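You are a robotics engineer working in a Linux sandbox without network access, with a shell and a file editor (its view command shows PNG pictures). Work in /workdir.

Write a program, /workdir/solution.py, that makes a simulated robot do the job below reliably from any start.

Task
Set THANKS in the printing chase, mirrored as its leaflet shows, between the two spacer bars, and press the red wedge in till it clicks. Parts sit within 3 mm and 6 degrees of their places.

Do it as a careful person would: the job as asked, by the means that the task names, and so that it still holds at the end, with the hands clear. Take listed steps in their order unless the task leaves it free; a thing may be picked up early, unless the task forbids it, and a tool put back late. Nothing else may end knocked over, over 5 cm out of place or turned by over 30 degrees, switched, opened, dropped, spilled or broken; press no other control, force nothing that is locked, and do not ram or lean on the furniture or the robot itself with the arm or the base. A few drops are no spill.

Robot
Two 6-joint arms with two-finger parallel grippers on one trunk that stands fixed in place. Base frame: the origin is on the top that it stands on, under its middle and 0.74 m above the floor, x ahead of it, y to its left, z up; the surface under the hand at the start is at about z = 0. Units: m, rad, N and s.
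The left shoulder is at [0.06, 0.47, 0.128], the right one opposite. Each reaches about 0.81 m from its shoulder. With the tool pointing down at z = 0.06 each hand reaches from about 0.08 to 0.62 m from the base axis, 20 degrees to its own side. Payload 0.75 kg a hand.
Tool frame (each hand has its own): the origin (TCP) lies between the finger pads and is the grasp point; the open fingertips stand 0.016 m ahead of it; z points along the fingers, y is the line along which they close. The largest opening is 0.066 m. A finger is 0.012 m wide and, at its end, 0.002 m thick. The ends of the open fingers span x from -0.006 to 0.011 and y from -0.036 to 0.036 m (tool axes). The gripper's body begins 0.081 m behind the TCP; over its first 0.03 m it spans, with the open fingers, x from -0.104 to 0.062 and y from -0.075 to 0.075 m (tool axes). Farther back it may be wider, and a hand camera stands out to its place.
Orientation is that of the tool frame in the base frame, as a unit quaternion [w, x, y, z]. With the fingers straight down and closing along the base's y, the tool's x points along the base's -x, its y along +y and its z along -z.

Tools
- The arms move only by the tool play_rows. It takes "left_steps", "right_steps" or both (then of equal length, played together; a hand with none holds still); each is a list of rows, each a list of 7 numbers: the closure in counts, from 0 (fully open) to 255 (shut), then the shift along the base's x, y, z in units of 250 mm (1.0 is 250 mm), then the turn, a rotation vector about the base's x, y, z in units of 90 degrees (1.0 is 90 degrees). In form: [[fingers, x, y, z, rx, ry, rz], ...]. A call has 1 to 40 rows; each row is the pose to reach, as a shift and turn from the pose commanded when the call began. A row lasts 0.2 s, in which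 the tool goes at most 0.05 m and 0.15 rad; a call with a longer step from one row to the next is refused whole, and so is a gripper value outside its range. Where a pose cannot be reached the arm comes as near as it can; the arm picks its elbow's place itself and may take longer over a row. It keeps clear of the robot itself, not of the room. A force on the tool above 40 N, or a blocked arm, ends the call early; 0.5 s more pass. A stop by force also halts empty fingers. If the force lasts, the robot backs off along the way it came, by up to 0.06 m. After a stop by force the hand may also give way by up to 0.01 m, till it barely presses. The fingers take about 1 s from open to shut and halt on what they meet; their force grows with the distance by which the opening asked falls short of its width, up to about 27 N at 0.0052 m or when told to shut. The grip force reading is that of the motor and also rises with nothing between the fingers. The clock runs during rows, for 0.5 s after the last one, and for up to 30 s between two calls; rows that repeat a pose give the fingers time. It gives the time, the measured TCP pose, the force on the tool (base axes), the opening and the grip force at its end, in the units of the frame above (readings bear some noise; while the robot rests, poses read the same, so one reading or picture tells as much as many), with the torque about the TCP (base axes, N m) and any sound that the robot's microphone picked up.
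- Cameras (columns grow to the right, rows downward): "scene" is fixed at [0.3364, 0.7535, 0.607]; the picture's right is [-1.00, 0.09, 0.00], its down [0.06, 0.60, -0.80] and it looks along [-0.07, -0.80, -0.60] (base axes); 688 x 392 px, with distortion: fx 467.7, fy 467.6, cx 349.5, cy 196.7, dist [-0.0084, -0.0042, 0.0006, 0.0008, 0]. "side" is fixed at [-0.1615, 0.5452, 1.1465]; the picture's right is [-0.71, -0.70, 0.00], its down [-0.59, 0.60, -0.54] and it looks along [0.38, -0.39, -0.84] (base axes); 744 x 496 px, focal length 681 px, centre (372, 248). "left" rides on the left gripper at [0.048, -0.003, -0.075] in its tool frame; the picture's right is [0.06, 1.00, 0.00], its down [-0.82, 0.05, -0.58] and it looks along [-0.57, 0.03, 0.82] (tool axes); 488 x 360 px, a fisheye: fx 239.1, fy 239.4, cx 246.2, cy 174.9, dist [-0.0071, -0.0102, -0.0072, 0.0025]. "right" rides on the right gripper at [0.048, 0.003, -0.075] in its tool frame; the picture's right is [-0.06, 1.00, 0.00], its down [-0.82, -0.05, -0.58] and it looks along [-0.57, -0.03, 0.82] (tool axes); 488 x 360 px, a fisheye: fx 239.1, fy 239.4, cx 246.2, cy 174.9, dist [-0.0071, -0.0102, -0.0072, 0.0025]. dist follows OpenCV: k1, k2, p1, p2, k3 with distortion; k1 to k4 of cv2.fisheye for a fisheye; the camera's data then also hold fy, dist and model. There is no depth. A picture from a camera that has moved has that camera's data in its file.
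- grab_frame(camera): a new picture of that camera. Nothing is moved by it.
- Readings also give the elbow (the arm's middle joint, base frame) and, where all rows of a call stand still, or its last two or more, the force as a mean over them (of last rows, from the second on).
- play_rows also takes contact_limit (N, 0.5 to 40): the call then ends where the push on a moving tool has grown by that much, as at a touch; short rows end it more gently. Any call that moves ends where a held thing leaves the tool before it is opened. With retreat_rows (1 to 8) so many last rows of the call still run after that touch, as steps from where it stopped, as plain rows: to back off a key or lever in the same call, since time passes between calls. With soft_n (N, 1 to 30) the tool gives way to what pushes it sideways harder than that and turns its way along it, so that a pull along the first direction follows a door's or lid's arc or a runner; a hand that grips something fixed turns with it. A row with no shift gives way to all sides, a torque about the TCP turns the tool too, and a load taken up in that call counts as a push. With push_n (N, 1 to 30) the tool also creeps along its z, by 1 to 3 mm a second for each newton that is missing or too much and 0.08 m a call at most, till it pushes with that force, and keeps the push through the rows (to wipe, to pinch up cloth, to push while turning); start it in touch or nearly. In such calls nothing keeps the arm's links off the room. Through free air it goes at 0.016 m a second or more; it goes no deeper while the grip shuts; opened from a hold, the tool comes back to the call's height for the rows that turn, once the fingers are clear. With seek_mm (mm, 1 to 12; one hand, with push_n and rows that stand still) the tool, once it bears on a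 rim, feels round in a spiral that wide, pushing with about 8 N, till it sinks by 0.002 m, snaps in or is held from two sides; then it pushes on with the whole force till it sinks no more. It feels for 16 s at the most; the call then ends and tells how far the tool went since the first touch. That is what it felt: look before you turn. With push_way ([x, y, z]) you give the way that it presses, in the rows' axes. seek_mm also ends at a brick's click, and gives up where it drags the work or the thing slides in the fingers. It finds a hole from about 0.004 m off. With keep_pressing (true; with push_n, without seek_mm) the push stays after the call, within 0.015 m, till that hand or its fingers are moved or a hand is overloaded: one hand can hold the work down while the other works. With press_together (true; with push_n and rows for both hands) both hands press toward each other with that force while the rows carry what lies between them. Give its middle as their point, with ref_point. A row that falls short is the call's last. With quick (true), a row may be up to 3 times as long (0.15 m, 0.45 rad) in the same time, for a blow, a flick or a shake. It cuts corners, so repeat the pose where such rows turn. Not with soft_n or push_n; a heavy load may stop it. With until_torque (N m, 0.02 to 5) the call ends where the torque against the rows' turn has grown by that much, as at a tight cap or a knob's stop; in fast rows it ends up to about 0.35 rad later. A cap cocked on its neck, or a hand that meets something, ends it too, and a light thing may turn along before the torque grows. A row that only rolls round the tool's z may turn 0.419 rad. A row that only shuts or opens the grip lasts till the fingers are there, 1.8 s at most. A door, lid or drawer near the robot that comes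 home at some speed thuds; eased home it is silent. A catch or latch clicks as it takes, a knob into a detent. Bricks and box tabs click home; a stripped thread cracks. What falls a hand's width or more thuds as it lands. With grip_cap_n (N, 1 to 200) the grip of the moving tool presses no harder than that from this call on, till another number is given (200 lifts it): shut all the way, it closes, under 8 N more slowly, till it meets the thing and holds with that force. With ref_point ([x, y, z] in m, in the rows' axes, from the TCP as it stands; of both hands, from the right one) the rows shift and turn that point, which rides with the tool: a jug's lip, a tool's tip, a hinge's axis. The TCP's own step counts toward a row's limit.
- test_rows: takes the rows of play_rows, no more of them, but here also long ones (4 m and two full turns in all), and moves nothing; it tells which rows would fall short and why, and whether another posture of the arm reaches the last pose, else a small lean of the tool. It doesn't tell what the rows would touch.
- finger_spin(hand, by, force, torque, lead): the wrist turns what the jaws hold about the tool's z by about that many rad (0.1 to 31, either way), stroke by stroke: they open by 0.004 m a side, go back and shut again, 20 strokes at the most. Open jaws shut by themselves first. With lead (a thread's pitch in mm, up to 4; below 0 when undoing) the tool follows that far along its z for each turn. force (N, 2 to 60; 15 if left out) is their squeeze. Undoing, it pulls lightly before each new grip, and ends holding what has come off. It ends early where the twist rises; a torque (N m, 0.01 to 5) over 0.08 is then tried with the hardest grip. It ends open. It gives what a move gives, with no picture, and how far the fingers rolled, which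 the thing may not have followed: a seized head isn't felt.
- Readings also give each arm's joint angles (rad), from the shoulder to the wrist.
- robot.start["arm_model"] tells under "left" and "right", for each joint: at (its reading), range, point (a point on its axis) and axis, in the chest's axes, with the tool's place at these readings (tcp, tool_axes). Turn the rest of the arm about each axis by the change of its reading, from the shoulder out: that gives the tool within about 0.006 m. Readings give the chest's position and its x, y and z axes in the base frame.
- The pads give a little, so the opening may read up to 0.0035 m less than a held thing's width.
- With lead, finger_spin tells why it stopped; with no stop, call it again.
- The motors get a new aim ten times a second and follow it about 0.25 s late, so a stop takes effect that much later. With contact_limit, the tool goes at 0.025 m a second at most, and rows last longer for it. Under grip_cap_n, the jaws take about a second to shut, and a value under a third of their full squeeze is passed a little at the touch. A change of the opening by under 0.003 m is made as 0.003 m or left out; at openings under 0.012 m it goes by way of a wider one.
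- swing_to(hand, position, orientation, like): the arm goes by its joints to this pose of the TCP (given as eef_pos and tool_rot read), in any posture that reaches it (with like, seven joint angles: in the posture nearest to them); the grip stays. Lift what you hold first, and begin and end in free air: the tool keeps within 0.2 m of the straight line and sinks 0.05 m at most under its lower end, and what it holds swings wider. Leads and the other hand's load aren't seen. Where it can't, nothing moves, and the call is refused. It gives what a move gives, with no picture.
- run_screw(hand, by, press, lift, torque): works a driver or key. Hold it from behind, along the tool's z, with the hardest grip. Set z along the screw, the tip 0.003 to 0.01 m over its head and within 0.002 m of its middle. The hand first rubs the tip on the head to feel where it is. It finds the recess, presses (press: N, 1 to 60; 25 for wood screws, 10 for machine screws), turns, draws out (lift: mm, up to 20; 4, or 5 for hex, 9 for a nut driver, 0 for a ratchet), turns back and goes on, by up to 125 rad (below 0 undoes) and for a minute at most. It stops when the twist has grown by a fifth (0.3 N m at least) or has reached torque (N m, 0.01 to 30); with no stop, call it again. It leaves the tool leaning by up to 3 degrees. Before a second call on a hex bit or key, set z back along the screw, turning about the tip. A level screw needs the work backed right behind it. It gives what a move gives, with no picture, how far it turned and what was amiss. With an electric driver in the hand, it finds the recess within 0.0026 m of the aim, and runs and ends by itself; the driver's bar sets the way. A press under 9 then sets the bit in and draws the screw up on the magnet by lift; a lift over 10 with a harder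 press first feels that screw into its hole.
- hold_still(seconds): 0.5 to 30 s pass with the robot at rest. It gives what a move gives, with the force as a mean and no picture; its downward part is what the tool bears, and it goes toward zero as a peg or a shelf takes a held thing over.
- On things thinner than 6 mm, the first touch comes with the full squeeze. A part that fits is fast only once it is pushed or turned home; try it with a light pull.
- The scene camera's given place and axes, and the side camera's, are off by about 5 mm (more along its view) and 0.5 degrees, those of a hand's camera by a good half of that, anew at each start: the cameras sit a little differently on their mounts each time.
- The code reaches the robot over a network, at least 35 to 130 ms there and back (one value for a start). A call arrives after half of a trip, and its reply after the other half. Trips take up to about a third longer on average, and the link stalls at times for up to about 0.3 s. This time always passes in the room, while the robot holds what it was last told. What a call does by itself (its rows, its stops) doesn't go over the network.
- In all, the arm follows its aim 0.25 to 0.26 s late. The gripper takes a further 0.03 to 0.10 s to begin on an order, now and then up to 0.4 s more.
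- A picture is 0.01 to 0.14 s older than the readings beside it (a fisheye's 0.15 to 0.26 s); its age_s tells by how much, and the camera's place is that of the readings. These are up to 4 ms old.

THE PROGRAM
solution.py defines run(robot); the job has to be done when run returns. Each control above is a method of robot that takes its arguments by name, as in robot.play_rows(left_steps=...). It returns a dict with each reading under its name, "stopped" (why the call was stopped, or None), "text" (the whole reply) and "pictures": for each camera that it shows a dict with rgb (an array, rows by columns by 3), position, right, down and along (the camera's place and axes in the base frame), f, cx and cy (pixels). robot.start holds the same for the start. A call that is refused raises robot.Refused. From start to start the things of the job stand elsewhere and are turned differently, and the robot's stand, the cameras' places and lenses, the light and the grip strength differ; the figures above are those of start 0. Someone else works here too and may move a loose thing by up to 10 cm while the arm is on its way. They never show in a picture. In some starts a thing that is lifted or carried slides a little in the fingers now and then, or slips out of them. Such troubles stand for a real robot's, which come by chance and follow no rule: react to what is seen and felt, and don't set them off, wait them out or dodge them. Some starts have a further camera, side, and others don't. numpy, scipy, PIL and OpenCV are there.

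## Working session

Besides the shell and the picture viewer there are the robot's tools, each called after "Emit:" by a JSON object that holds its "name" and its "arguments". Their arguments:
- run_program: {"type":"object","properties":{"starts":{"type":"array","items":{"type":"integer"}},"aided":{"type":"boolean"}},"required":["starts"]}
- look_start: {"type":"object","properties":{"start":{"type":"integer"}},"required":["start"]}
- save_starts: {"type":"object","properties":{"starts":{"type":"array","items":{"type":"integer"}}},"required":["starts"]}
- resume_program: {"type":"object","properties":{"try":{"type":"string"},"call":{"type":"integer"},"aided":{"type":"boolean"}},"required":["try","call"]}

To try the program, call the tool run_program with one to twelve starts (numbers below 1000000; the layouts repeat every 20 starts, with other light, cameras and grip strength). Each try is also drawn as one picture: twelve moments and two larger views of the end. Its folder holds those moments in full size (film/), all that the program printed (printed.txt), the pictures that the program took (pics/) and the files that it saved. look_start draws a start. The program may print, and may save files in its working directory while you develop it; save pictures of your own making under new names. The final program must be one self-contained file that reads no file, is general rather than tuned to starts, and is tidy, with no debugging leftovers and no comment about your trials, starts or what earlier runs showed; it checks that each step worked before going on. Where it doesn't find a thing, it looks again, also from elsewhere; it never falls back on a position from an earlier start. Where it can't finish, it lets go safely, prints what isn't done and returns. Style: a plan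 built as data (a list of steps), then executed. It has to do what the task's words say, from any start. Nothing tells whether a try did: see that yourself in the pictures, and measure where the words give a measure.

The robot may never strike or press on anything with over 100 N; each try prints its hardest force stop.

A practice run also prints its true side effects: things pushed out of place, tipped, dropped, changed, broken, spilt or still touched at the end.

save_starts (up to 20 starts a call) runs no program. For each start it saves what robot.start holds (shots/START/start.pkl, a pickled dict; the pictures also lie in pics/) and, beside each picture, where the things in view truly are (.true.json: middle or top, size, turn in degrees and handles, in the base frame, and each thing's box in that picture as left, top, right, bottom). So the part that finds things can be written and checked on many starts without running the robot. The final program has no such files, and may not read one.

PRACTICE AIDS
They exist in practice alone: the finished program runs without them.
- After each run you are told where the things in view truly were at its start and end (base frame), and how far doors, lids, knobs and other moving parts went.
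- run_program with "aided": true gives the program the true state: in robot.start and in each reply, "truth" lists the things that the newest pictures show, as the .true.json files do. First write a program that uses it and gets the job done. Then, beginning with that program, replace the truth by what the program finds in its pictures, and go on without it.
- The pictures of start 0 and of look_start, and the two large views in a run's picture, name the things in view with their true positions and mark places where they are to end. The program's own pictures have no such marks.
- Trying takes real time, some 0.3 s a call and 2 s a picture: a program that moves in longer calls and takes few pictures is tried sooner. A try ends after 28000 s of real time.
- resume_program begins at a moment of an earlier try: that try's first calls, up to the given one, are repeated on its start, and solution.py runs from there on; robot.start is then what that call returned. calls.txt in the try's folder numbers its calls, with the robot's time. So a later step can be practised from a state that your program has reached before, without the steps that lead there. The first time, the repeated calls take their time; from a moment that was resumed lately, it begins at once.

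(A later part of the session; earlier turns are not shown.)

View /workdir/tmp/a.png

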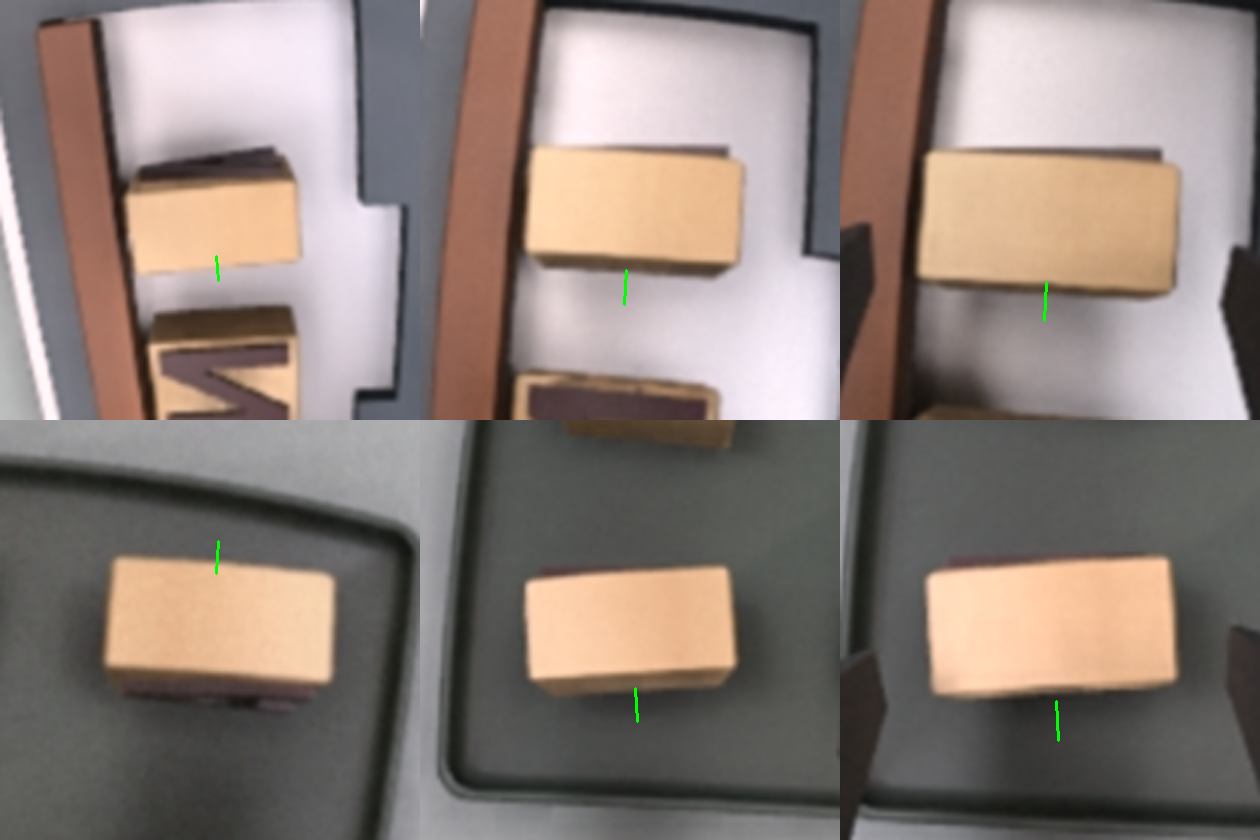

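```bash
cd /workdir && wc -l src/*.py && cat dev/build.sh && cat src/a_geom.py
```

```text
  282 src/a_geom.py
  417 src/b_view.py
  202 src/c_arm.py
  600 src/d_job.py
  141 src/z_debug.py
 1642 total
#!/bin/bash
cd /workdir
if [ "$1" = final ]; then cat src/a_geom.py src/b_view.py src/c_arm.py src/d_job.py > solution.py; else cat src/a_geom.py src/b_view.py src/c_arm.py src/d_job.py src/z_debug.py > solution.py; fi
(cd /tmp && python -c "import runpy; runpy.run_path('/workdir/solution.py')") && wc -l solution.py
"""Set THANKS, mirrored, in the printing chase between two bars and lock it with the wedge.

The hand cameras track edge models of the chase and the parts.  Every picture also
refines a model of each arm's own errors, so the arms are steered in true coordinates.
"""
import collections
import functools
import itertools

import cv2
import numpy as np
from scipy.spatial.transform import Rotation

MM = 1e-3
DEG = np.pi / 180
inv = np.linalg.inv
norm = np.linalg.norm


# ---------------------------------------------------------------- geometry

def rot(vector):
    return cv2.Rodrigues(np.asarray(vector, float))[0]


def rotvec(matrix):
    return Rotation.from_matrix(matrix[:3, :3]).as_rotvec()


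def pose(place=(0, 0, 0), turn=np.eye(3)):
    G = np.eye(4)
    G[:3, :3], G[:3, 3] = turn, place
    return G


def flat(x=0., y=0., z=0., yaw=0.):
    return pose((x, y, z), rot((0, 0, yaw)))


def yaw_of(G):
    return np.arctan2(G[1, 0], G[0, 0])


def wrap(angle):
    return (angle + np.pi) % (2 * np.pi) - np.pi


def apply(G, points):
    return np.asarray(points) @ G[:3, :3].T + G[:3, 3]


def nudged(G, step):
    """G shifted by step[:3] and turned about its own origin by step[3:], in outer axes."""
    return pose(G[:3, 3] + step[:3], rot(step[3:]) @ G[:3, :3])


def gap(A, B):
    """The step that takes pose B to pose A."""
    return np.r_[A[:3, 3] - B[:3, 3], rotvec(A[:3, :3] @ B[:3, :3].T)]


def twists(point, axes=np.eye(3)):
    """Columns: the motions of shifting along the axes and of turning about them at point."""
    return np.block([[axes, np.cross(point, axes.T).T], [np.zeros((3, 3)), axes]])


# ---------------------------------------------------------------- shapes (sizes in mm)

COLOURS = {  # (upper faces, side faces)
    'bed': ((205, 205, 205), (110, 110, 110)),
    'frame': ((85, 98, 112), (25, 28, 32)),
    'wood': ((215, 175, 120), (110, 80, 40)),
    'bar': ((175, 110, 75), (80, 40, 20)),
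    'wedge': ((150, 35, 35), (150, 35, 35)),
}
HUES = {'wedge': (-.2, .13), 'bar': (.16, .35), 'wood': (.36, .62)}  # 0 is red, 0.5 ochre
TABLE_COLOUR, INK_COLOUR = (160, 165, 165), (85, 65, 75)
WOOD_TINT = (.6, .4, -1)  # weights of red, green and blue that set wood off from ink and ground
CUBE = np.array([(x, y, z) for x in (-1, 1) for y in (-1, 1) for z in (-1, 1)])
FLOOR = 3 * MM  # loose parts stand between the table's top and a tray's floor
STROKE, CAP, BLOCK_TOP, GLYPH_TOP = 5.8, 17.2, 21., 23.


def line(x0, y0, x1, y1):
    return np.linspace((x0, y0), (x1, y1), int(np.hypot(x1 - x0, y1 - y0) / 2) + 2)


def arc(x, y, radius, start, end):
    a = np.linspace(start, end, int(abs(end - start) / 15)) * DEG
    return np.c_[x + radius * np.cos(a), y + radius * np.sin(a)]


GLYPHS = {  # block width and the strokes' middle lines, as they show on the block
    'T': (24.8, [line(-10.2, 14.3, 10.2, 14.3), line(0, 14, 0, -18)]),
    'H': (31.2, [line(-10.8, -18, -10.8, 18), line(10.8, -18, 10.8, 18), line(-10, 0, 10, 0)]),
    'A': (27.9, [line(0, 19, 9.9, -19), line(0, 19, -9.9, -19), line(-6, -6.5, 6, -6.5)]),
    'N': (29.8, [line(-10, -18, -10, 18), line(10, -18, 10, 18), line(-11.2, -19, 11.2, 19)]),
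    'K': (32.3, [line(11.4, -18, 11.4, 18), line(-13.3, 20, 10, -2.2), line(-12.8, -20, 2.7, 2.5)]),
    'S': (23.7, [arc(0, 7.2, 7.05, 155, -92), arc(0, -7.2, 7.05, -25, -272)]),
    'R': (26.3, [line(8.3, -18, 8.3, 18), line(8, 14.3, -1, 14.3), arc(-.7, 6.7, 7.6, 88, 272),
                 line(8, -.9, -1, -.9), line(-8.9, -19, -.5, -2)]),
    'E': (22.0, [line(6.1, -18, 6.1, 18), line(6, 14.3, -9, 14.3), line(6, -14.3, -9, -14.3),
                 line(6, 0, -5.8, 0)]),
}


class Shape:
    """Boxes (x0, x1, y0, y1, z0, z1, colour), raised strokes, and points along their edges."""

    def __init__(self, boxes, strokes=(), spacing=2.5, radius=0.):
        ends = np.array([box[:6] for box in boxes], float).reshape(-1, 3, 2) * MM
        self.middles, self.halves = ends.mean(2), (ends[..., 1] - ends[..., 0]) / 2
        self.colours = np.array([COLOURS[box[6]] for box in boxes], float)
        self.low, self.high = ends[..., 0].min(0), ends[..., 1].max(0)
        self.corners = (self.low + self.high) / 2 + (self.high - self.low) / 2 * CUBE
        self.centre, self.hues, self.radius = self.corners.mean(0), HUES.get(boxes[0][6]), radius * MM
        points, ways, outs = [], [], []
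        for middle, half in zip(self.middles, self.halves):
            for axis in range(3):
                n = int(2 * half[axis] / MM / spacing + .3)
                for side in ((1, 1), (1, -1), (-1, 1), (-1, -1)):
                    way, out = np.eye(3)[axis], np.roll((0, *side), axis)
                    along = ((np.arange(n) + .5) / n * 2 - 1) * (half[axis] - self.radius)
                    points.append(middle + out * half + along[:, None] * way)
                    ways.append(np.tile(way, (n, 1)))
                    outs.append(np.tile(out, (n, 1)))
        on_boxes = sum(map(len, points))
        self.ink = np.zeros((500, 500), np.uint8)  # ten pixels to the millimetre
        sides = []
        for path in strokes:
            way = np.gradient(path, axis=0)
            out = (way / norm(way, axis=1)[:, None])[:, ::-1] * (1, -1)
            pair = [(path + s * out * STROKE / 2, s * out) for s in (1, -1)]
            outline = np.vstack([pair[0][0], pair[1][0][::-1]])
            cv2.fillPoly(self.ink, [np.round(outline * 10 + 250).astype(np.int32)], 1)
            sides += [(edge[1:-1], out[1:-1]) for edge, out in pair]
        self.ink[np.abs(np.arange(500) - 250) > CAP * 10] = 0
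        for edge, out in sides:
            keep = ~self.inked(edge + .5 * out) & ~self.inked(edge + 1.5 * out) & self.inked(edge - out)
            edge, out, zero = edge[keep], out[keep], np.zeros(keep.sum())
            points.append(np.c_[edge, zero + GLYPH_TOP] * MM)
            ways.append(np.c_[-out[:, 1], out[:, 0], zero])
            outs.append(np.c_[out, zero])
        self.points, self.ways, self.outs = np.vstack(points), np.vstack(ways), np.vstack(outs)
        self.raised = np.arange(len(self.points)) >= on_boxes

    def outline(self, eye):
        """The edge points as they show from eye: on sharp boxes, and with the edges rounded."""
        facing = self.outs * (eye - self.points)
        sharp = self.points.copy()
        sharp[self.raised & (facing.sum(1) > 0), 2] = BLOCK_TOP * MM
        grazed = self.outs * (np.abs(facing).sum(1, keepdims=True) - np.abs(facing))
        grazed /= norm(grazed, axis=1, keepdims=True) + 1e-12
        return sharp, sharp + self.radius * (grazed - self.outs) * ~self.raised[:, None]

    def inked(self, xy):
        at = np.clip(np.round(xy * 10 + 250).astype(int), 0, 499)
        return self.ink[at[..., 1], at[..., 0]] > 0


BED, RIM = 12., 20.                                   # heights of the chase's bed and frame
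FAR, NEAR, NOTCH, SIDE = 45.4, -32.2, -44.5, 86.2     # its inner walls
CHASE = Shape([(-66.3, 66.3, -107.5, 107.5, 0, BED, 'bed'),
               (FAR, 59.1, -100, 100, BED, RIM, 'frame'),
               (-58.4, FAR, SIDE, 100, BED, RIM, 'frame'),
               (-58.4, FAR, -100, -SIDE, BED, RIM, 'frame'),
               (-58.4, NEAR, 30.8, SIDE, BED, RIM, 'frame'),
               (-58.4, NEAR, -SIDE, -30.8, BED, RIM, 'frame'),
               (-58.4, NOTCH, -30.8, 30.8, BED, RIM, 'frame')], spacing=3.5)
BAR = Shape([(-84.5, 84.5, -7, 7, 0, 16, 'bar')], radius=1)
WEDGE = Shape([(-30, 30, -10, 10, 0, 22, 'wedge'), (-22, 22, -7, 7, 18, 34, 'wedge')], spacing=2, radius=2.5)
LETTERS = {name: Shape([(-width / 2, width / 2, -20, 20, 0, BLOCK_TOP, 'wood')], strokes, 2, 1.3)
           for name, (width, strokes) in GLYPHS.items()}
FACE = np.array([(x, y, 22.) for x in np.linspace(-11, 11, 16) for y in np.linspace(-17, 17, 24)])
SIGNS = np.array([shape.inked(way * FACE) for shape in LETTERS.values() for way in (1, -1)])
LATTICE = np.array(list(itertools.product(np.linspace(-.7, .7, 6), repeat=3)))

TIP = np.array([3.6, 0, 16]) * MM      # the middle of the fingertips, in the tool's axes
PINCH = np.array([3.6, 0, 12.5]) * MM  # the middle of what they pinch

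# A finger in the tool's axes, y counted outward from its pad: two edges, and its outline.
FINGER_EDGES = np.array([[(-2.2, .35, 13.4), (-10.56, 2.63, -10)],
                         [(15.95, 17.73, -20), (9.21, 2.8, 14)]]) * MM
FINGER_OUTLINE = np.array([(-60, 7, -70), (-26, 6.5, -52), (-1.2, 0, 17), (8.8, 0, 17), (8.8, 2, 17),
                           (20, 26, -38), (25, 32, -40), (25, 90, -40), (0, 90, -75)]) * MM


def spun(shape, G, turn):
    """G with the shape turned about its centre by this rotation vector, in its own axes."""
    return G @ pose(shape.centre, rot(turn)) @ pose(-shape.centre)


def upper_face(G):
    return np.eye(3)[np.abs(G[2, :3]).argmax()] * np.sign(G[2, :3])


def rested(shape, G, floor):
    """The pose that a shape takes when it is let go at G over a floor."""
    face, up = upper_face(G), G[2, :3]
    axis = np.cross(face, up)
    G = spun(shape, G, axis / (norm(axis) + 1e-12) * np.arctan2(norm(axis), face @ up))
    return pose((0, 0, floor - apply(G, shape.corners)[:, 2].min())) @ G


def lies(shape):
    """The ways in which a shape can lie on a floor, upright first."""
    turns = [(0, 0), (90, 0), (-90, 0), (0, 90), (0, -90), (180, 0)][:2 if shape in (BAR, WEDGE) else 6]
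    return [rested(shape, spun(shape, pose(), np.r_[turn, 0] * DEG), 0) for turn in turns]


def cast(bodies, origin, rays):
    """Depth and expected colour of what each ray meets among bodies, given as (shape, pose)."""
    depth, colour = np.full(len(rays), 9.), np.full((len(rays), 3), np.nan)
    for shape, G in bodies:
        to = apply(G, shape.centre) - origin
        near = np.nonzero(to @ to - (rays @ to) ** 2 < (norm(shape.high - shape.low) * .55) ** 2)[0]
        local = rays[near] @ G[:3, :3]
        local[np.abs(local) < 1e-9] = 1e-9
        start, up = (origin - G[:3, 3]) @ G[:3, :3], np.abs(G[2, :3]).argmax()
        for middle, half, (top, side) in zip(shape.middles, shape.halves, shape.colours):
            mid, span = (middle - start) / local, half / np.abs(local)
            t = (mid - span).max(1)
            hit = (t < (mid + span).min(1)) & (t > 0) & (t < depth[near])
            depth[near[hit]] = t[hit]
            colour[near[hit]] = np.where(((mid - span)[hit].argmax(1) == up)[:, None], top, side)
    return depth, colour


class Chain:
    """An arm's six joints, as its readings describe it."""
    JOINTS = [0, 1, 3, 4, 5, 6]

    def __init__(self, start, hand):
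        model, chest = start['arm_model'][hand], np.array(start['chest position'])
        axes = np.array(start['chest axes']).T
        self.zero = np.array(model['at'])[self.JOINTS]
        self.range = np.array(model['range'])[self.JOINTS]
        self.points = np.array(model['point'])[self.JOINTS] @ axes.T + chest
        self.axes = np.array(model['axis'])[self.JOINTS] @ axes.T
        self.axes /= norm(self.axes, axis=1)[:, None]
        self.home = pose(axes @ model['tcp'] + chest, rot(rotvec(axes @ np.array(model['tool_axes']).T)))

    def forward(self, q):
        """The tool's pose, and each joint's place and axis."""
        G, points, axes = np.eye(4), [], []
        for point, axis, angle in zip(self.points, self.axes, q - self.zero):
            points.append(apply(G, point))
            axes.append(G[:3, :3] @ axis)
            R = rot(axis * angle)
            G = G @ pose(point - R @ point, R)
        return G @ self.home, np.array(points), np.array(axes)

    def solve(self, goal, q):
        """Joint angles near q that put the tool at goal, or None."""
        for _ in range(40):
            G, points, axes = self.forward(q)
            error = gap(goal, G)
            if np.abs(error).max() < 1e-6:
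                return q
            J = np.vstack([np.cross(axes, G[:3, 3] - points).T, axes.T])
            step = np.linalg.solve(J.T @ J + 1e-7 * np.eye(6), J.T @ error)
            q = q + step * min(1, .3 / np.abs(step).max())
        return None

    def load(self, q):
        """The torque of the arm's own weight on each joint."""
        G, points, axes = self.forward(q)
        masses = (((points[1] + points[2]) / 2, .8, 1), ((points[2] + points[4]) / 2, .7, 3),
                  (points[4] + .08 * G[:3, 2], .9, 5))
        return sum(9.81 * kg * (np.cross(at - points, (0, 0, -1)) * axes).sum(1) * (np.arange(6) <= last)
                   for at, kg, last in masses)


def read_pose(reading, hand):
    w, x, y, z = reading[hand + '_tool_rot']
    return pose(reading[hand + '_eef_pos'], Rotation.from_quat((x, y, z, w)).as_matrix())


def camera_pose(picture):
    return pose(picture['position'], rot(rotvec(np.array([picture['right'], picture['down'], picture['along']]).T)))
```

```bash
cd /workdir && cat src/b_view.py
```

```text
# ---------------------------------------------------------------- pictures

def of_hue(colours, band):
    """Which colours are vivid and of a hue within band."""
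    red, green, blue = np.moveaxis(colours, -1, 0)
    hue = (green - blue) / np.maximum(red - blue, 1)
    return (red - blue > np.maximum(15, .26 * red)) & (hue > band[0]) & (hue < band[1])


class View:
    """One fisheye picture of a hand's camera, with the arm's joints and opening at the time."""

    def __init__(self, picture, hand, q, width, mount):
        self.hand, self.q, self.width = hand, q, width
        self.focus, self.centre = np.array([picture['f'], picture['fy']]), np.array([picture['cx'], picture['cy']])
        self.bend = np.r_[picture['dist'][::-1], 1]
        image = cv2.GaussianBlur(picture['rgb'].astype(np.float32), (0, 0), .6)
        hidden = np.ones(image.shape[:2], np.uint8)
        cv2.circle(hidden[1:-1, 1:-1], tuple(int(c) for c in self.centre), 252, 0, -1)
        ends = zip(FINGER_OUTLINE, np.roll(FINGER_OUTLINE, -1, 0))
        outline = np.vstack([np.linspace(a, b, 8) for a, b in ends]) + (0, width / 2, 0)
        for side in (1, -1):
            cv2.fillPoly(hidden, [np.round(self.project(mount, outline * (1, side, 1))).astype(np.int32)], 1)
        self.hidden = cv2.dilate(hidden, np.ones((5, 5), np.uint8))
        seen = image[self.hidden == 0]
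        seen = seen[(seen.max(1) > 40) & (seen.max(1) < 250)]
        cast_colour = np.median(seen / seen.mean(1, keepdims=True), 0)
        self.image = image / cast_colour

    def project(self, camera, points):
        v = (points - camera[:3, 3]) @ camera[:3, :3]
        radius = norm(v[..., :2], axis=-1, keepdims=True) + 1e-12
        angle = np.arctan2(radius, v[..., 2:])
        return self.centre + self.focus * v[..., :2] / radius * angle * np.polyval(self.bend, angle ** 2)

    def rays(self, camera, pixels):
        way = (pixels - self.centre) / self.focus
        angle = bent = norm(way, axis=-1, keepdims=True) + 1e-12
        for _ in range(6):
            angle = bent / np.polyval(self.bend, angle ** 2)
        return np.concatenate([np.sin(angle) * way / bent, np.cos(angle)], -1) @ camera[:3, :3].T

    def sample(self, pixels):
        """Colours at these pixels (an array of rows, columns, 2) and whether they are hidden."""
        pixels = pixels.astype(np.float32)
        return (cv2.remap(self.image, pixels, None, cv2.INTER_LINEAR, borderMode=cv2.BORDER_REPLICATE),
                cv2.remap(self.hidden, pixels, None, cv2.INTER_NEAREST, borderValue=1) > 0)

    def probe(self, camera, points, bodies):
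        """The pixels and colours of points, and whether the fingers or bodies hide them."""
        pixels, rays = self.project(camera, points), points - camera[:3, 3]
        (colours,), (hidden,) = self.sample(pixels[None])
        distance = norm(rays, axis=1)
        return pixels, colours, hidden | (cast(bodies, camera[:3, 3], rays / distance[:, None])[0] < distance - 3 * MM)

    def is_bare(self, camera, shape, G, bodies):
        """Whether the upper face of a block is plain wood, as far as it shows."""
        face = upper_face(G)
        points = shape.centre + shape.halves[0] * np.where(face, face, LATTICE)
        _, colours, hidden = self.probe(camera, apply(G, points), bodies)
        return hidden.mean() > .6 or of_hue(colours[~hidden], shape.hues).mean() > .8

    def reads_right(self, camera, shape, G, bodies):
        """Whether a block's face, as far as it shows, is more like its letter than any other or its own upside down."""
        _, colours, hidden = self.probe(camera, apply(G, FACE * MM), bodies)
        eye = apply(inv(G), camera[:3, 3]) - FACE.mean(0) * MM
        if hidden.mean() > .6 or eye[2] < .3 * norm(eye):
            return True
        signs = np.vstack([shape.inked(FACE), SIGNS[(SIGNS != shape.inked(FACE)).mean(1) > .05]])[:, ~hidden]
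        signs = signs - signs.mean(1, keepdims=True)
        return (signs @ colours[~hidden] @ WOOD_TINT / (norm(signs, axis=1) + 1e-9)).argmin() == 0

    def normals(self, camera, points, ways):
        pixels = self.project(camera, points)
        along = self.project(camera, points + 1e-4 * ways) - pixels
        length = norm(along, axis=1, keepdims=True) + 1e-12
        return pixels, along[:, ::-1] * (1, -1) / length, length[:, 0]

    def edges(self, pixels, normals, change, reach, masked=True):
        """Search along each normal for the given change of colour: where it is, and a weight."""
        t = np.arange(-reach - 1., reach + 2.)
        lines = pixels[:, None] + t[:, None] * normals[:, None]
        beside = 1.2 * normals[:, None, ::-1] * (1, -1)
        colours, hidden = self.sample(lines)
        colours = (colours + self.sample(lines + beside)[0] + self.sample(lines - beside)[0]) / 3
        slope = np.diff((colours * change[:, None]).sum(2) / norm(change, axis=1)[:, None])
        before, here, after = slope[:, :-2], slope[:, 1:-1], slope[:, 2:]
        peaks = (here >= before) & (here > after) & ~(masked & (hidden[:, 1:-2] | hidden[:, 2:-1]))
        t = t[1:-2] + .5
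        merit = np.where(peaks, here, 0) * np.exp(-.5 * (t / (.8 * reach)) ** 2)
        at = np.arange(len(pixels)), merit.argmax(1)
        bend = np.minimum(before[at] - 2 * here[at] + after[at], -1e-6)
        shift = t[at[1]] + np.clip(.5 * (before[at] - after[at]) / bend, -.5, .5)
        weight = np.clip(here[at] / 12, 0, 1) * (here[at] > 3) * (merit[at] > 0)
        return pixels + shift[:, None] * normals, weight

    def match(self, camera, shape, G, bodies, reach):
        """The visible edge points of a shape at pose G: (points, found pixels, normals, weights)."""
        eye = camera[:3, 3]
        sharp, local = shape.outline(apply(inv(G), eye))
        points = apply(G, sharp)
        pixels, normals, length = self.normals(camera, points, shape.ways @ G[:3, :3].T)
        use = ~self.sample(pixels[None])[1][0] & (length > .03)
        local, points, pixels, normals, raised = (a[use] for a in (local, points, pixels, normals, shape.raised))
        across = pixels[:, None] + np.array([-2.5, -.15, .15, 2.5])[:, None] * normals[:, None]
        depth, colour = cast(bodies, eye, self.rays(camera, across.reshape(-1, 2)))
        depth, colour = depth.reshape(-1, 4)[:, 1:3] - norm(points - eye, axis=1)[:, None], colour.reshape(-1, 4, 3)
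        colour = np.where(np.isnan(colour), TABLE_COLOUR, colour)
        changes = np.diff(colour, axis=1)
        # Grey ground beside a coloured part may be lit or in shadow: only the hue is relied on there.
        coloured = colour[:, 1:3, 0] - colour[:, 1:3, 2] > 20
        changes -= changes.mean(2, keepdims=True) * (coloured[:, 0] != coloured[:, 1])[:, None, None]
        change = changes[:, 1]
        likeness = (changes * change[:, None]).sum(2)
        good = (np.abs(depth).min(1) < MM) & (norm(change, axis=1) > 40) & (likeness[:, 1] >= .99 * likeness.max(1))
        outward = self.project(camera, points + 1e-4 * shape.outs[use] @ G[:3, :3].T) - pixels
        ink_to_wood = np.sign((outward * normals).sum(1))[:, None] * np.subtract(COLOURS['wood'][0], INK_COLOUR)
        change = np.where(raised[:, None], ink_to_wood, change)
        good = np.where(raised, depth.min(1) > -MM, good)
        if good.sum() < 8:
            return None
        found, weight = self.edges(self.project(camera, apply(G, local[good])), normals[good], change[good], reach)
        matched = [(local[good], found, normals[good], weight)]
        if shape is BAR:
            matched += self.match_ends(camera, G, bodies)
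        return tuple(np.concatenate(column) for column in zip(*matched))

    def match_ends(self, camera, G, bodies):
        """Like match, for each end of a bar that shows, sought far along its top."""
        eye, top = camera[:3, 3], BAR.centre + G[2, :3] * (0, 7.7, 7.7) * MM
        for sign in (1, -1):
            end = top + (sign * (BAR.high[0] - .3 * MM), 0, 0)
            if sign * (apply(inv(G), eye) - end)[0] > .12 * eye[2]:
                continue
            points = apply(G, top + np.arange(0, 150, .5)[:, None] * (sign * MM, 0, 0))
            pixels, colours, hidden = self.probe(camera, points, bodies)
            votes = np.where(hidden, 0, 2 * of_hue(colours, BAR.hues) - 1)
            last = votes.cumsum().argmax()
            if last > 40 and votes[last - 7:last + 1].sum() > 4 and votes[last + 1:last + 9].sum() == -8:
                way = pixels[last + 1] - pixels[last]
                yield [end], [pixels[last] + way / 2], [way / norm(way)], [SURE]

    def match_fingers(self, mount, reach):
        """Like match, for the dark fingers before a lighter ground, in the tool's axes."""
        points = np.vstack([np.linspace(a, b, 20) for a, b in FINGER_EDGES]) + (0, self.width / 2, 0)
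        ways = np.repeat(FINGER_EDGES[:, 1] - FINGER_EDGES[:, 0], 20, 0) * 30
        points, ways = np.vstack([points, points * (1, -1, 1)]), np.vstack([-ways, ways * (1, -1, 1)])
        pixels, normals, _ = self.normals(mount, points, ways)
        found, weight = self.edges(pixels, normals, np.ones((len(points), 3)), reach, masked=False)
        inside = self.sample((found - 3 * normals)[None])[0][0].mean(1)
        return points, found, normals, weight * (inside < np.percentile(inside, 25) * 2 + 15)

    def search(self, camera, shape, height, tint, yaws, count=1, cell=1.5 * MM):
        """The best places of a shape whose top is at this height, as (score, level pose)."""
        eye = camera[:3, 3]
        span = np.clip(1.3 * (eye[2] - height), .05, .24)
        steps = np.arange(-span, span, cell)
        middle = eye[:2] + camera[:2, 2] * (eye[2] - height) * .5
        xy = np.stack(np.meshgrid(steps, steps, indexing='ij'), -1) + middle
        colours, hidden = self.sample(self.project(camera, np.dstack([xy, np.full(xy.shape[:2], height)])))
        plan = colours @ np.float32(tint)
        plan = np.where(hidden, 0, plan - np.median(plan[~hidden])).astype(np.float32)
        best, best_yaw = np.zeros(plan.shape), np.zeros(plan.shape)
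        for yaw in yaws:
            stencil, area = stencil_of(shape, tint, yaw, cell)
            mean, square, product = (cv2.filter2D(a, -1, b, borderType=cv2.BORDER_CONSTANT)
                                     for a, b in ((plan, area), (plan * plan, area), (plan, stencil)))
            score = product / np.sqrt(np.maximum(square - mean * mean, 0) + 7 ** 2)
            best_yaw[score > best] = yaw
            best = np.maximum(best, score)
        hits = []
        for _ in range(count):
            at = np.unravel_index(best.argmax(), best.shape)
            G = flat(*xy[at], height - shape.high[2], best_yaw[at])
            hits.append((best[at], G))
            around = np.abs((xy - xy[at]) @ G[:2, :2]) < shape.high[:2] * 1.5 + 3 * MM
            best[around.all(2)] = 0
        return hits

    def silhouette(self, camera, shape, G):
        mask = np.zeros_like(self.hidden)
        for middle, half in zip(shape.middles, shape.halves):
            pixels = np.round(self.project(camera, apply(G, middle + half * CUBE))).astype(np.int32)
            cv2.fillConvexPoly(mask, cv2.convexHull(pixels), 1)
        return mask & ~self.hidden & 1

    def patches(self, shape, known):
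        """Masks of the largest patches of a shape's hue outside the known mask."""
        mask = np.uint8(of_hue(self.image, shape.hues) & ((self.hidden | known) == 0))
        for operation, size in ((cv2.MORPH_OPEN, 3), (cv2.MORPH_CLOSE, 7)):
            mask = cv2.morphologyEx(mask, operation, np.ones((size, size), np.uint8))
        _, labels, stats, _ = cv2.connectedComponentsWithStats(mask)
        return [np.uint8(labels == k + 1) for k in np.argsort(-stats[1:, 4])[:4] if stats[k + 1, 4] > 120]

    def cover(self, camera, shape, lie, patch):
        """The overlap and pose with which a shape, lying so on the table, best covers a patch."""
        def ground(mask):
            ray = self.rays(camera, np.mean(np.nonzero(mask)[::-1], 1))
            return (camera[:3, 3] + ray * (height - camera[2, 3]) / min(ray[2], -.1))[:2]

        height, best = FLOOR + apply(lie, shape.centre)[2], (0, None)
        middle = ground(patch)
        for yaw in np.arange(0, 360, 5 if shape is BAR else 10) * DEG:
            place = middle
            for _ in range(3):
                G = flat(*place, FLOOR, yaw) @ lie
                mask = self.silhouette(camera, shape, G)
                if mask.any():
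                    place = place + middle - ground(mask)
            best = max(best, ((mask & patch).sum() / (mask | patch).sum(), G), key=lambda hit: hit[0])
        return best


@functools.cache
def stencil_of(shape, tint, yaw, cell):
    """How a shape looks from above, scaled for a correlation, and the area that counts."""
    n = int((norm(shape.high[:2]) + 5 * MM) / cell)
    steps = np.arange(-n, n + 1) * cell
    xy = np.stack(np.meshgrid(steps, steps, indexing='ij'), -1) @ rot((0, 0, yaw))[:2, :2]
    rays = np.c_[xy.reshape(-1, 2), np.full(xy[..., 0].size, -5.)]
    colour = cast([(shape, pose())], np.array([0, 0, 5.]), rays / norm(rays, axis=1)[:, None])[1]
    colour = np.where(np.isnan(colour), TABLE_COLOUR, colour).reshape(*xy.shape[:2], 3)
    colour[shape.inked(xy / MM)] = INK_COLOUR
    look = cv2.GaussianBlur(colour @ tint, (0, 0), .6)
    area = (np.abs(xy) < shape.high[:2] + 4 * MM).all(2) * 1.
    area /= area.sum()
    look -= (look * area).sum()
    return np.float32(look * area / np.sqrt((look * look * area).sum())), np.float32(area)


# ---------------------------------------------------------------- what is known of the world

class Part:
    """A thing, what it is on ('table', 'chase' or a hand; None if unknown) and its pose there."""

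    def __init__(self, name, shape):
        self.name, self.shape, self.on, self.local = name, shape, None, pose()
        self.place = None      # where in the chase it was set
        self.doubtful = False  # it may lie high, aslant or on its side, or sit badly in the hand
        self.misses = collections.Counter()  # failed grips of each hand
        self.rests = []        # where it has been set down on the way

    def lose(self, last_pose, doubtful=True):
        self.on, self.local, self.place = None, last_pose, None
        self.doubtful |= doubtful


class World:
    """A Kalman filter over the arms' errors and the chase's place, and the parts' poses.

    Each arm has six joint offsets, six sags under load, six errors of its camera's mount
    and six small errors of the tool's pose that fade as the arm moves on.
    """
    FIRST = {'left': 0, 'right': 24}
    OFFSET, SAG, MOUNT, FADING = (np.arange(6) + 6 * k for k in range(4))
    PLACE = np.arange(48, 51)
    FADING_SPREAD = np.repeat([.8 * MM, .25 * DEG], 3)
    ARM_SPREAD = np.r_[np.array([1.2, 1.8, 2, 2, 2.2, 3.5]) * DEG, 1e-4, .003, .004, .01, .01, 1e-4,
                       2.8 * MM, 1.6 * MM, 3.6 * MM, [.003] * 3, FADING_SPREAD]

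    def __init__(self, start):
        self.chains = {hand: Chain(start, hand) for hand in self.FIRST}
        self.mounts, self.last_q = {}, {hand: np.zeros(6) for hand in self.FIRST}
        for hand in self.FIRST:
            self.mounts[hand] = inv(self.chains[hand].home) @ camera_pose(start['pictures'][hand])
        self.x = np.zeros(51)
        self.P = np.diag(np.r_[self.ARM_SPREAD, self.ARM_SPREAD, .3, .3, .5] ** 2)
        self.chase = Part('chase', CHASE)
        self.parts = ([Part(name, shape) for name, shape in LETTERS.items()]
                      + [Part('bar', BAR), Part('bar', BAR), Part('wedge', WEDGE)])

    def mount(self, hand, x=None):
        return nudged(self.mounts[hand], (self.x if x is None else x)[self.FIRST[hand] + self.MOUNT])

    def frame(self, on, q=None, x=None):
        """The true pose of the table, the chase or a hand at joints q, and its motion with the state."""
        x, J = self.x if x is None else x, np.zeros((6, len(self.x)))
        if on == 'table':
            return pose(), J
        if on == 'chase':
            G = flat(*x[self.PLACE[:2]], 0, x[self.PLACE[2]])
            J[:, self.PLACE] = twists(G[:3, 3])[:, [0, 1, 5]]
            return G, J
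        first, load = self.FIRST[on], self.chains[on].load(q)
        G, points, axes = self.chains[on].forward(q + x[first + self.OFFSET] + x[first + self.SAG] * load)
        J[:, first + self.OFFSET] = np.vstack([np.cross(points, axes).T, axes.T])
        J[:, first + self.SAG] = J[:, first + self.OFFSET] * load
        J[:, first + self.FADING] = twists(G[:3, 3])
        return nudged(G, x[first + self.FADING]), J

    def joints_for(self, hand, goal, q):
        """The joint readings at which the tool is truly at goal, or None."""
        first, chain = self.FIRST[hand], self.chains[hand]
        true = chain.solve(nudged(goal, -self.x[first + self.FADING]), q + self.x[first + self.OFFSET])
        if true is None:
            return None
        q = true - self.x[first + self.OFFSET]
        for _ in range(2):
            q = true - self.x[first + self.OFFSET] - self.x[first + self.SAG] * chain.load(q)
        return q

    def where(self, part, q=None):
        return self.frame(part.on, q)[0] @ part.local

    def bodies(self, without=None):
        return [(p.shape, self.where(p)) for p in self.parts + [self.chase]
                if p.on in ('table', 'chase') and p is not without]

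    def floor_under(self, G):
        over_bed = (np.abs(apply(inv(self.where(self.chase)), G[:3, 3])[:2]) < CHASE.high[:2]).all()
        return BED * MM if over_bed else FLOOR

    def camera(self, view, x=None):
        G, J = self.frame(view.hand, view.q, x)
        C = G @ self.mount(view.hand, x)
        J[:, self.FIRST[view.hand] + self.MOUNT] = twists(C[:3, 3], G[:3, :3])
        return C, J

    def advance(self, view):
        """Let the fading errors and the chase's place grow less certain before a new picture."""
        keep = .97 * np.exp(-norm(view.q - self.last_q[view.hand]) / .8)
        self.last_q[view.hand] = view.q
        at = self.FIRST[view.hand] + self.FADING
        self.x[at] *= keep
        self.P[at] *= keep
        self.P[:, at] *= keep
        self.P[at, at] += (1 - keep ** 2) * self.FADING_SPREAD ** 2
        self.unsettle_chase(.2 * MM)

    def unsettle_chase(self, distance):
        self.P[self.PLACE, self.PLACE] += (distance * np.array([1, 1, 8])) ** 2

    def fit(self, view, spreads, reaches=(8, 5, 3, 3), seed=None, fingers=False):
        """Fit the state, and the parts given with their spreads, to a picture; nothing is kept yet.

        seed is a pose of the chase to start from, where the state's own would be too far off.
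        """
        parts, n = list(spreads), len(self.x)
        prior = np.zeros((n + 6 * len(parts),) * 2)
        prior[:n, :n] = inv(self.P)
        prior[n:, n:] = np.diag(np.concatenate([[]] + [spreads[part] for part in parts]) ** -2.)
        known = [p for p in self.parts + [self.chase] if p.on in ('table', 'chase', view.hand)]
        others = [p for p in known if p not in spreads]
        pivots = {p: apply(inv(p.local), PINCH) if p.on == view.hand else p.shape.centre for p in parts}
        z = np.zeros(len(prior))

        def moved():
            return {p: p.local @ pose(pivots[p] + own[:3], rot(own[3:])) @ pose(-pivots[p])
                    for p, own in zip(parts, z[n:].reshape(-1, 6))}

        if seed is not None and self.chase in spreads:
            z[self.PLACE] = np.r_[seed[:2, 3], yaw_of(seed)] - self.x[self.PLACE]
            reaches = (0, *reaches)
        for reach in reaches:
            for step in range(3):
                x = self.x + z[:n]
                C, J_camera = self.camera(view, x)
                frames = {on: self.frame(on, view.q, x) for on in ('table', 'chase', view.hand)}
                poses = {p: frames[p.on][0] @ G for p, G in moved().items()}
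                if step == 0 and reach == 0:
                    pixels, normals, _ = view.normals(C, apply(seed, CHASE.points), CHASE.ways @ seed[:3, :3].T)
                    matches = {self.chase: (CHASE.points, pixels, normals, np.full(len(pixels), .01))}
                elif step == 0:
                    bodies = ([(p.shape, G) for p, G in poses.items()]
                              + [(p.shape, frames[p.on][0] @ p.local) for p in others])
                    matches = {p: view.match(C, p.shape, G, bodies, reach) for p, G in poses.items()}
                    matches[None] = view.match_fingers(self.mount(view.hand, x), reach) if fingers else None
                    matches = {p: found for p, found in matches.items() if found}
                H, b, quality = prior.copy(), prior @ z, {}
                for part, (local, found, normals, weight) in matches.items():
                    G, J_frame = frames[part.on if part else view.hand]
                    points = apply(poses.get(part, G), local)
                    pixels = view.project(C, points)
                    errors = ((pixels - found) * normals).sum(1)
                    slope = np.array([((view.project(C, points + e) - pixels) * normals).sum(1)
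                                      for e in 1e-6 * np.eye(3)]).T / 1e-6
                    slack = np.maximum(1, .7 * MM * norm(slope, axis=1)) * np.where(weight == SURE, 3, 1)
                    fits = (np.abs(errors) < slack) & (weight > 0)
                    quality[part] = fits.mean() * fits[weight == SURE].all()
                    slope = np.c_[slope, np.cross(points, slope)]
                    motion = np.zeros((6, len(z)))
                    motion[:, :n] = J_frame - J_camera
                    if part:
                        own = n + 6 * parts.index(part) + np.arange(6)
                        motion[:, own] = twists(apply(poses[part], pivots[part]), poses[part][:3, :3])
                    scale = np.where(weight == SURE, 1e3, max(.5, reach / 3 / (1 + step)) if reach else 1e3)
                    slope_w = slope.T * (weight / (1 + (errors / scale) ** 2))
                    H += motion.T @ (slope_w @ slope) @ motion
                    b += motion.T @ (slope_w @ errors)
                z -= np.linalg.solve(H, b)
        for part in quality:
            if part and part.name in LETTERS and quality[part] > GOOD_FIT:
                block = C, part.shape, poses[part], bodies
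                quality[part] *= view.reads_right(*block) and (poses[part][2, 2] > .7 or view.is_bare(*block))
        return Fit(self.x + z[:n], inv(H)[:n, :n], moved(), quality, matches)

    def observe(self, view, spreads, **options):
        """Fit, and keep what the picture confirms; gives the parts confirmed."""
        spreads = dict(spreads)
        while True:
            fit = self.fit(view, spreads, **options)
            poor = [p for p in spreads if fit.quality.get(p, 1) < GOOD_FIT]
            if not poor:
                break
            del spreads[min(poor, key=fit.quality.get)]
        self.x, self.P = fit.x, fit.P
        for part, G in fit.poses.items():
            part.local = G
        return [p for p in spreads if p in fit.quality]


GOOD_FIT = .6  # share of a part's edge points that must lie on edges in the picture
SURE = 1.5  # the weight of a point that is trusted however far from its place it is found
WIDE = (12, 8, 5, 3, 3)  # how far to search for edges in each round of a fit, in pixels
Fit = collections.namedtuple('Fit', 'x P poses quality matches')
```

```bash
cd /workdir && cat src/c_arm.py
```

```text
# ---------------------------------------------------------------- moving an arm

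class Setback(Exception):
    """A step did not go as meant; it can be tried afresh."""


DOWN = pose(turn=np.diag([-1., 1, -1]))   # the tool pointing down, closing along y
OPEN = 66 * MM
CLEAR = 46 * MM                           # a height above everything that lies about
HAND_BODY = np.array([(x, y * side, -81) for x, y in ((-104, 40), (62, 40), (0, 75)) for side in (1, -1)]) * MM


def pointing(x, y, z, yaw, tilt=(0, 0, 0)):
    """The tool's pose with its fingertips at x, y, z, tilted from straight down about its own axes."""
    return flat(x, y, z, yaw) @ DOWN @ pose(turn=rot(tilt)) @ pose(-TIP)


def shifted(G, x=0., y=0., z=0.):
    return pose((x, y, z)) @ G


def backed(G, distance):
    return G @ pose((0, 0, -distance))


class Arm:
    """Steers a hand to true poses, allowing for the joints' friction and sag."""
    PLAY = np.array([3.3, 11.5, 3.5, 1.8, 0, 3.5]) * 1e-3   # how far a joint trails its aim, rad
    DROOP = np.array([0, 2.7, 2.4, 0, 0, 0]) * 1e-3         # rad per N m of the arm's weight
    ROW_UNITS = np.repeat([.25, np.pi / 2], 3)

    def __init__(self, robot, world, hand):
        self.robot, self.world, self.hand, self.chain = robot, world, hand, world.chains[hand]
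        self.side = 1 if hand == 'left' else -1
        self.closure, self.held, self.held_width, self.clicked = 0, None, 0., False
        self.read(robot.start)
        self.aim = self.bearing(self.q)

    def bearing(self, q):
        """The aim at which the joints bear the arm's weight at q."""
        return q - self.DROOP * self.chain.load(q)

    def read(self, reply):
        angles = np.array(reply[self.hand + '_joint angles'])[Chain.JOINTS]
        q = self.chain.solve(read_pose(reply, self.hand), angles)
        self.q = angles if q is None else q
        self.width, self.force = reply[self.hand + '_width'], np.array(reply[self.hand + '_force'])

    @property
    def tool(self):
        return self.world.frame(self.hand, self.q)[0]

    def look(self):
        picture = self.robot.grab_frame(camera=self.hand)['pictures'][self.hand]
        q = self.chain.solve(camera_pose(picture) @ inv(self.world.mounts[self.hand]), self.q)
        self.q = self.q if q is None else q
        view = View(picture, self.hand, self.q, self.width, self.world.mount(self.hand))
        self.world.advance(view)
        return view

    def joints(self, goal, margin=.1):
        """Joint angles for goal that keep this margin from their limits, or None."""
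        seed = self.chain.zero.copy()
        seed[5] += np.sign(self.chain.axes[5, 2]) * wrap(yaw_of(goal[:, 1:]) - yaw_of(self.chain.home[:, 1:]))
        q = self.world.joints_for(self.hand, goal, seed)
        if q is None:
            return None
        q[5] = wrap(q[5])
        low, high = self.chain.range.T
        elbow_bent = q[2] > .5 + margin
        return q if elbow_bent and (q > low + margin).all() and (q < high - margin).all() else None

    def path(self, start, goal, pace):
        """Joint poses from joints start to goal, easing in and out; the lowest point goes straight."""
        end = self.joints(goal, margin=0)
        if end is None:
            raise Setback(f"a place is out of the {self.hand} arm's reach")
        origin = self.world.frame(self.hand, start)[0]
        step, path = gap(goal, origin), []
        n = int(max(norm(step[:3]) / pace, norm(step[3:]) / .065, np.abs(end - start).sum() / .14)) + 1
        for t in (1 - np.cos(np.pi * np.arange(1, n + 1) / n)) / 2:
            between = start + t * (end - start)
            G = pose(origin[:3, 3] + t * step[:3], self.world.frame(self.hand, between)[0][:3, :3])
            height = (1 - t) * self.lowest(origin) + t * self.lowest(goal)
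            q = self.world.joints_for(self.hand, self.at_height(G, height), between)
            path.append(between if q is None else q)

    def rows(self, aims):
        origin = self.chain.forward(self.aim)[0]
        steps = np.array([gap(self.chain.forward(aim)[0], origin) for aim in aims])
        for last, turn in zip(steps[:, 3:], steps[1:, 3:]):
            if norm(turn - last) > np.pi:  # a turn beyond half a circle goes on the same way round
                turn *= 1 - 2 * np.pi / norm(turn)
        return {self.hand + '_steps': [[self.closure, *step.tolist()] for step in steps / self.ROW_UNITS]}

    def reaches(self, goal):
        """Whether the arm gets to goal, and a little nearer the trunk, without meeting the robot itself."""
        ends = [self.joints(G) for G in (backed(goal, .04), goal, shifted(goal, x=-8 * MM))]
        if any(q is None for q in ends):
            return False
        path = self.path(self.q, backed(goal, .04), .05)
        aims = [*path[::len(path) // 12 + 1], *ends]
        return 'fall short' not in self.robot.test_rows(**self.rows(aims))['text']

    def send(self, aims, **options):
        """Play these joint aims as rows; a call that ends early or loses the load is a setback."""
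        try:
            reply = self.robot.play_rows(**self.rows(aims), **options)
        except self.robot.Refused as refusal:
            self.aim = self.bearing(self.q)
            raise Setback(f'a move was refused: {refusal}')
        self.read(reply)
        if self.held and self.held.shape is WEDGE:
            self.clicked |= any(sound in str(reply.get('heard')) for sound in ('snap', 'click'))
        fault = reply['stopped'] or ('out of reach' in reply['text'] and 'out of reach')
        self.aim = self.bearing(self.q) if fault or options else aims[-1]
        if self.held and self.width < self.held_width - 4 * MM:
            part, self.held = self.held, None
            part.lose(self.tool @ part.local)
            raise Setback(f'{part.name} slipped out of the {self.hand} hand')
        if fault and not options:
            raise Setback(f'the {self.hand} arm stopped: {fault}')

    def follow(self, path, touching):
        """Play joint poses, each aimed ahead by the joints' play, and learn from what is left over."""
        anchor, lead, aims = self.q, self.aim - self.bearing(self.q), []
        start, gain = self.q, .7 if norm(path[-1] - self.q) > .15 else .4
        for q in path:
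            moving = np.abs(q - anchor) > 1.5e-3
            lead, anchor = np.where(moving, self.PLAY * np.sign(q - anchor), lead), np.where(moving, q, anchor)
            if not aims:
                aims.append(self.bearing(start) + lead)
            aims.append(self.bearing(q) + lead)
        self.send(aims + aims[-1:])
        if not touching and self.force[2] < 5.5:
            found = self.aim - self.bearing(self.q)
            expected = np.where(anchor != start, lead, np.clip(found, -self.PLAY, self.PLAY))
            self.aim = self.aim + gain * np.clip(expected - found, -.03, .03)

    def move(self, goal, pace=25 * MM, touching=False):
        path = self.path(self.q, goal, pace)
        for leg in np.array_split(path, len(path) // 26 + 1):
            self.follow(leg, touching)

    def miss(self, goal):
        """How far the fingertips, and things a little beside them, are from goal."""
        error = gap(goal, self.tool)
        return max(norm(error[:2]), .6 * abs(error[2]), .05 * norm(error[3:]))

    def settle(self, goal, within, tries, pace=5 * MM, touching=False):
        for _ in range(tries):
            if self.miss(goal) > within:
                aligned = norm(gap(goal, self.tool)[3:]) < .5 * DEG
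                self.move(pose(goal[:3, 3], self.tool[:3, :3]) if aligned else goal, pace, touching)

    def grip(self, width):
        self.closure = int(np.clip(round(255 * (1 - width / OPEN)), 0, 255))
        self.send([self.aim] * 2)

    def press(self, force):
        """Push along the fingers with this force, then take the push off."""
        self.send([self.aim] * 10, push_n=force)
        G = self.chain.forward(self.aim)[0]
        x, y, z, w = Rotation.from_matrix(G[:3, :3]).as_quat().tolist()
        self.read(self.robot.swing_to(hand=self.hand, position=G[:3, 3].tolist(), orientation=[w, x, y, z],
                                      like=np.insert(self.aim, 2, 0).tolist()))

    def lowest(self, G):
        """The height of the lowest point of the hand and what it holds, with the tool at G."""
        load = apply(self.held.local, self.held.shape.corners) if self.held else []
        return apply(G, [TIP, *HAND_BODY, *load])[:, 2].min()

    def at_height(self, G, height):
        return shifted(G, z=height - self.lowest(G))

    def rise(self, height=CLEAR):
        goal = self.at_height(self.tool, height)
        for _ in range(3):
            if self.lowest(self.tool) < height - 4 * MM:
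                self.move(goal, 8 * MM)

    def travel(self, goal, height=CLEAR):
        """Go to goal over everything on the table, turning well away from the leaflet."""
        self.rise(height)
        above = self.at_height(goal, max(height, self.lowest(goal)))
        end = self.joints(above, margin=0)
        if end is not None and np.abs(end - self.q)[3:].max() > 1:
            half = self.world.frame(self.hand, (self.q + end) / 2)[0]
            half[:3, 3] = (self.tool[:3, 3] + above[:3, 3]) / 2
            half[0, 3] = np.clip(half[0, 3], .22, .33)
            self.move(self.at_height(half, max(height, self.lowest(half))))
        self.move(above)
        if above[2, 3] > goal[2, 3] + MM:
            self.move(goal, 8 * MM)

    def park(self):
        spot = pointing(.25, .34 * self.side, .17, -self.side * np.pi / 2)
        if norm(self.tool[:3, 3] - spot[:3, 3]) > 20 * MM:
            self.travel(spot, .09)
```

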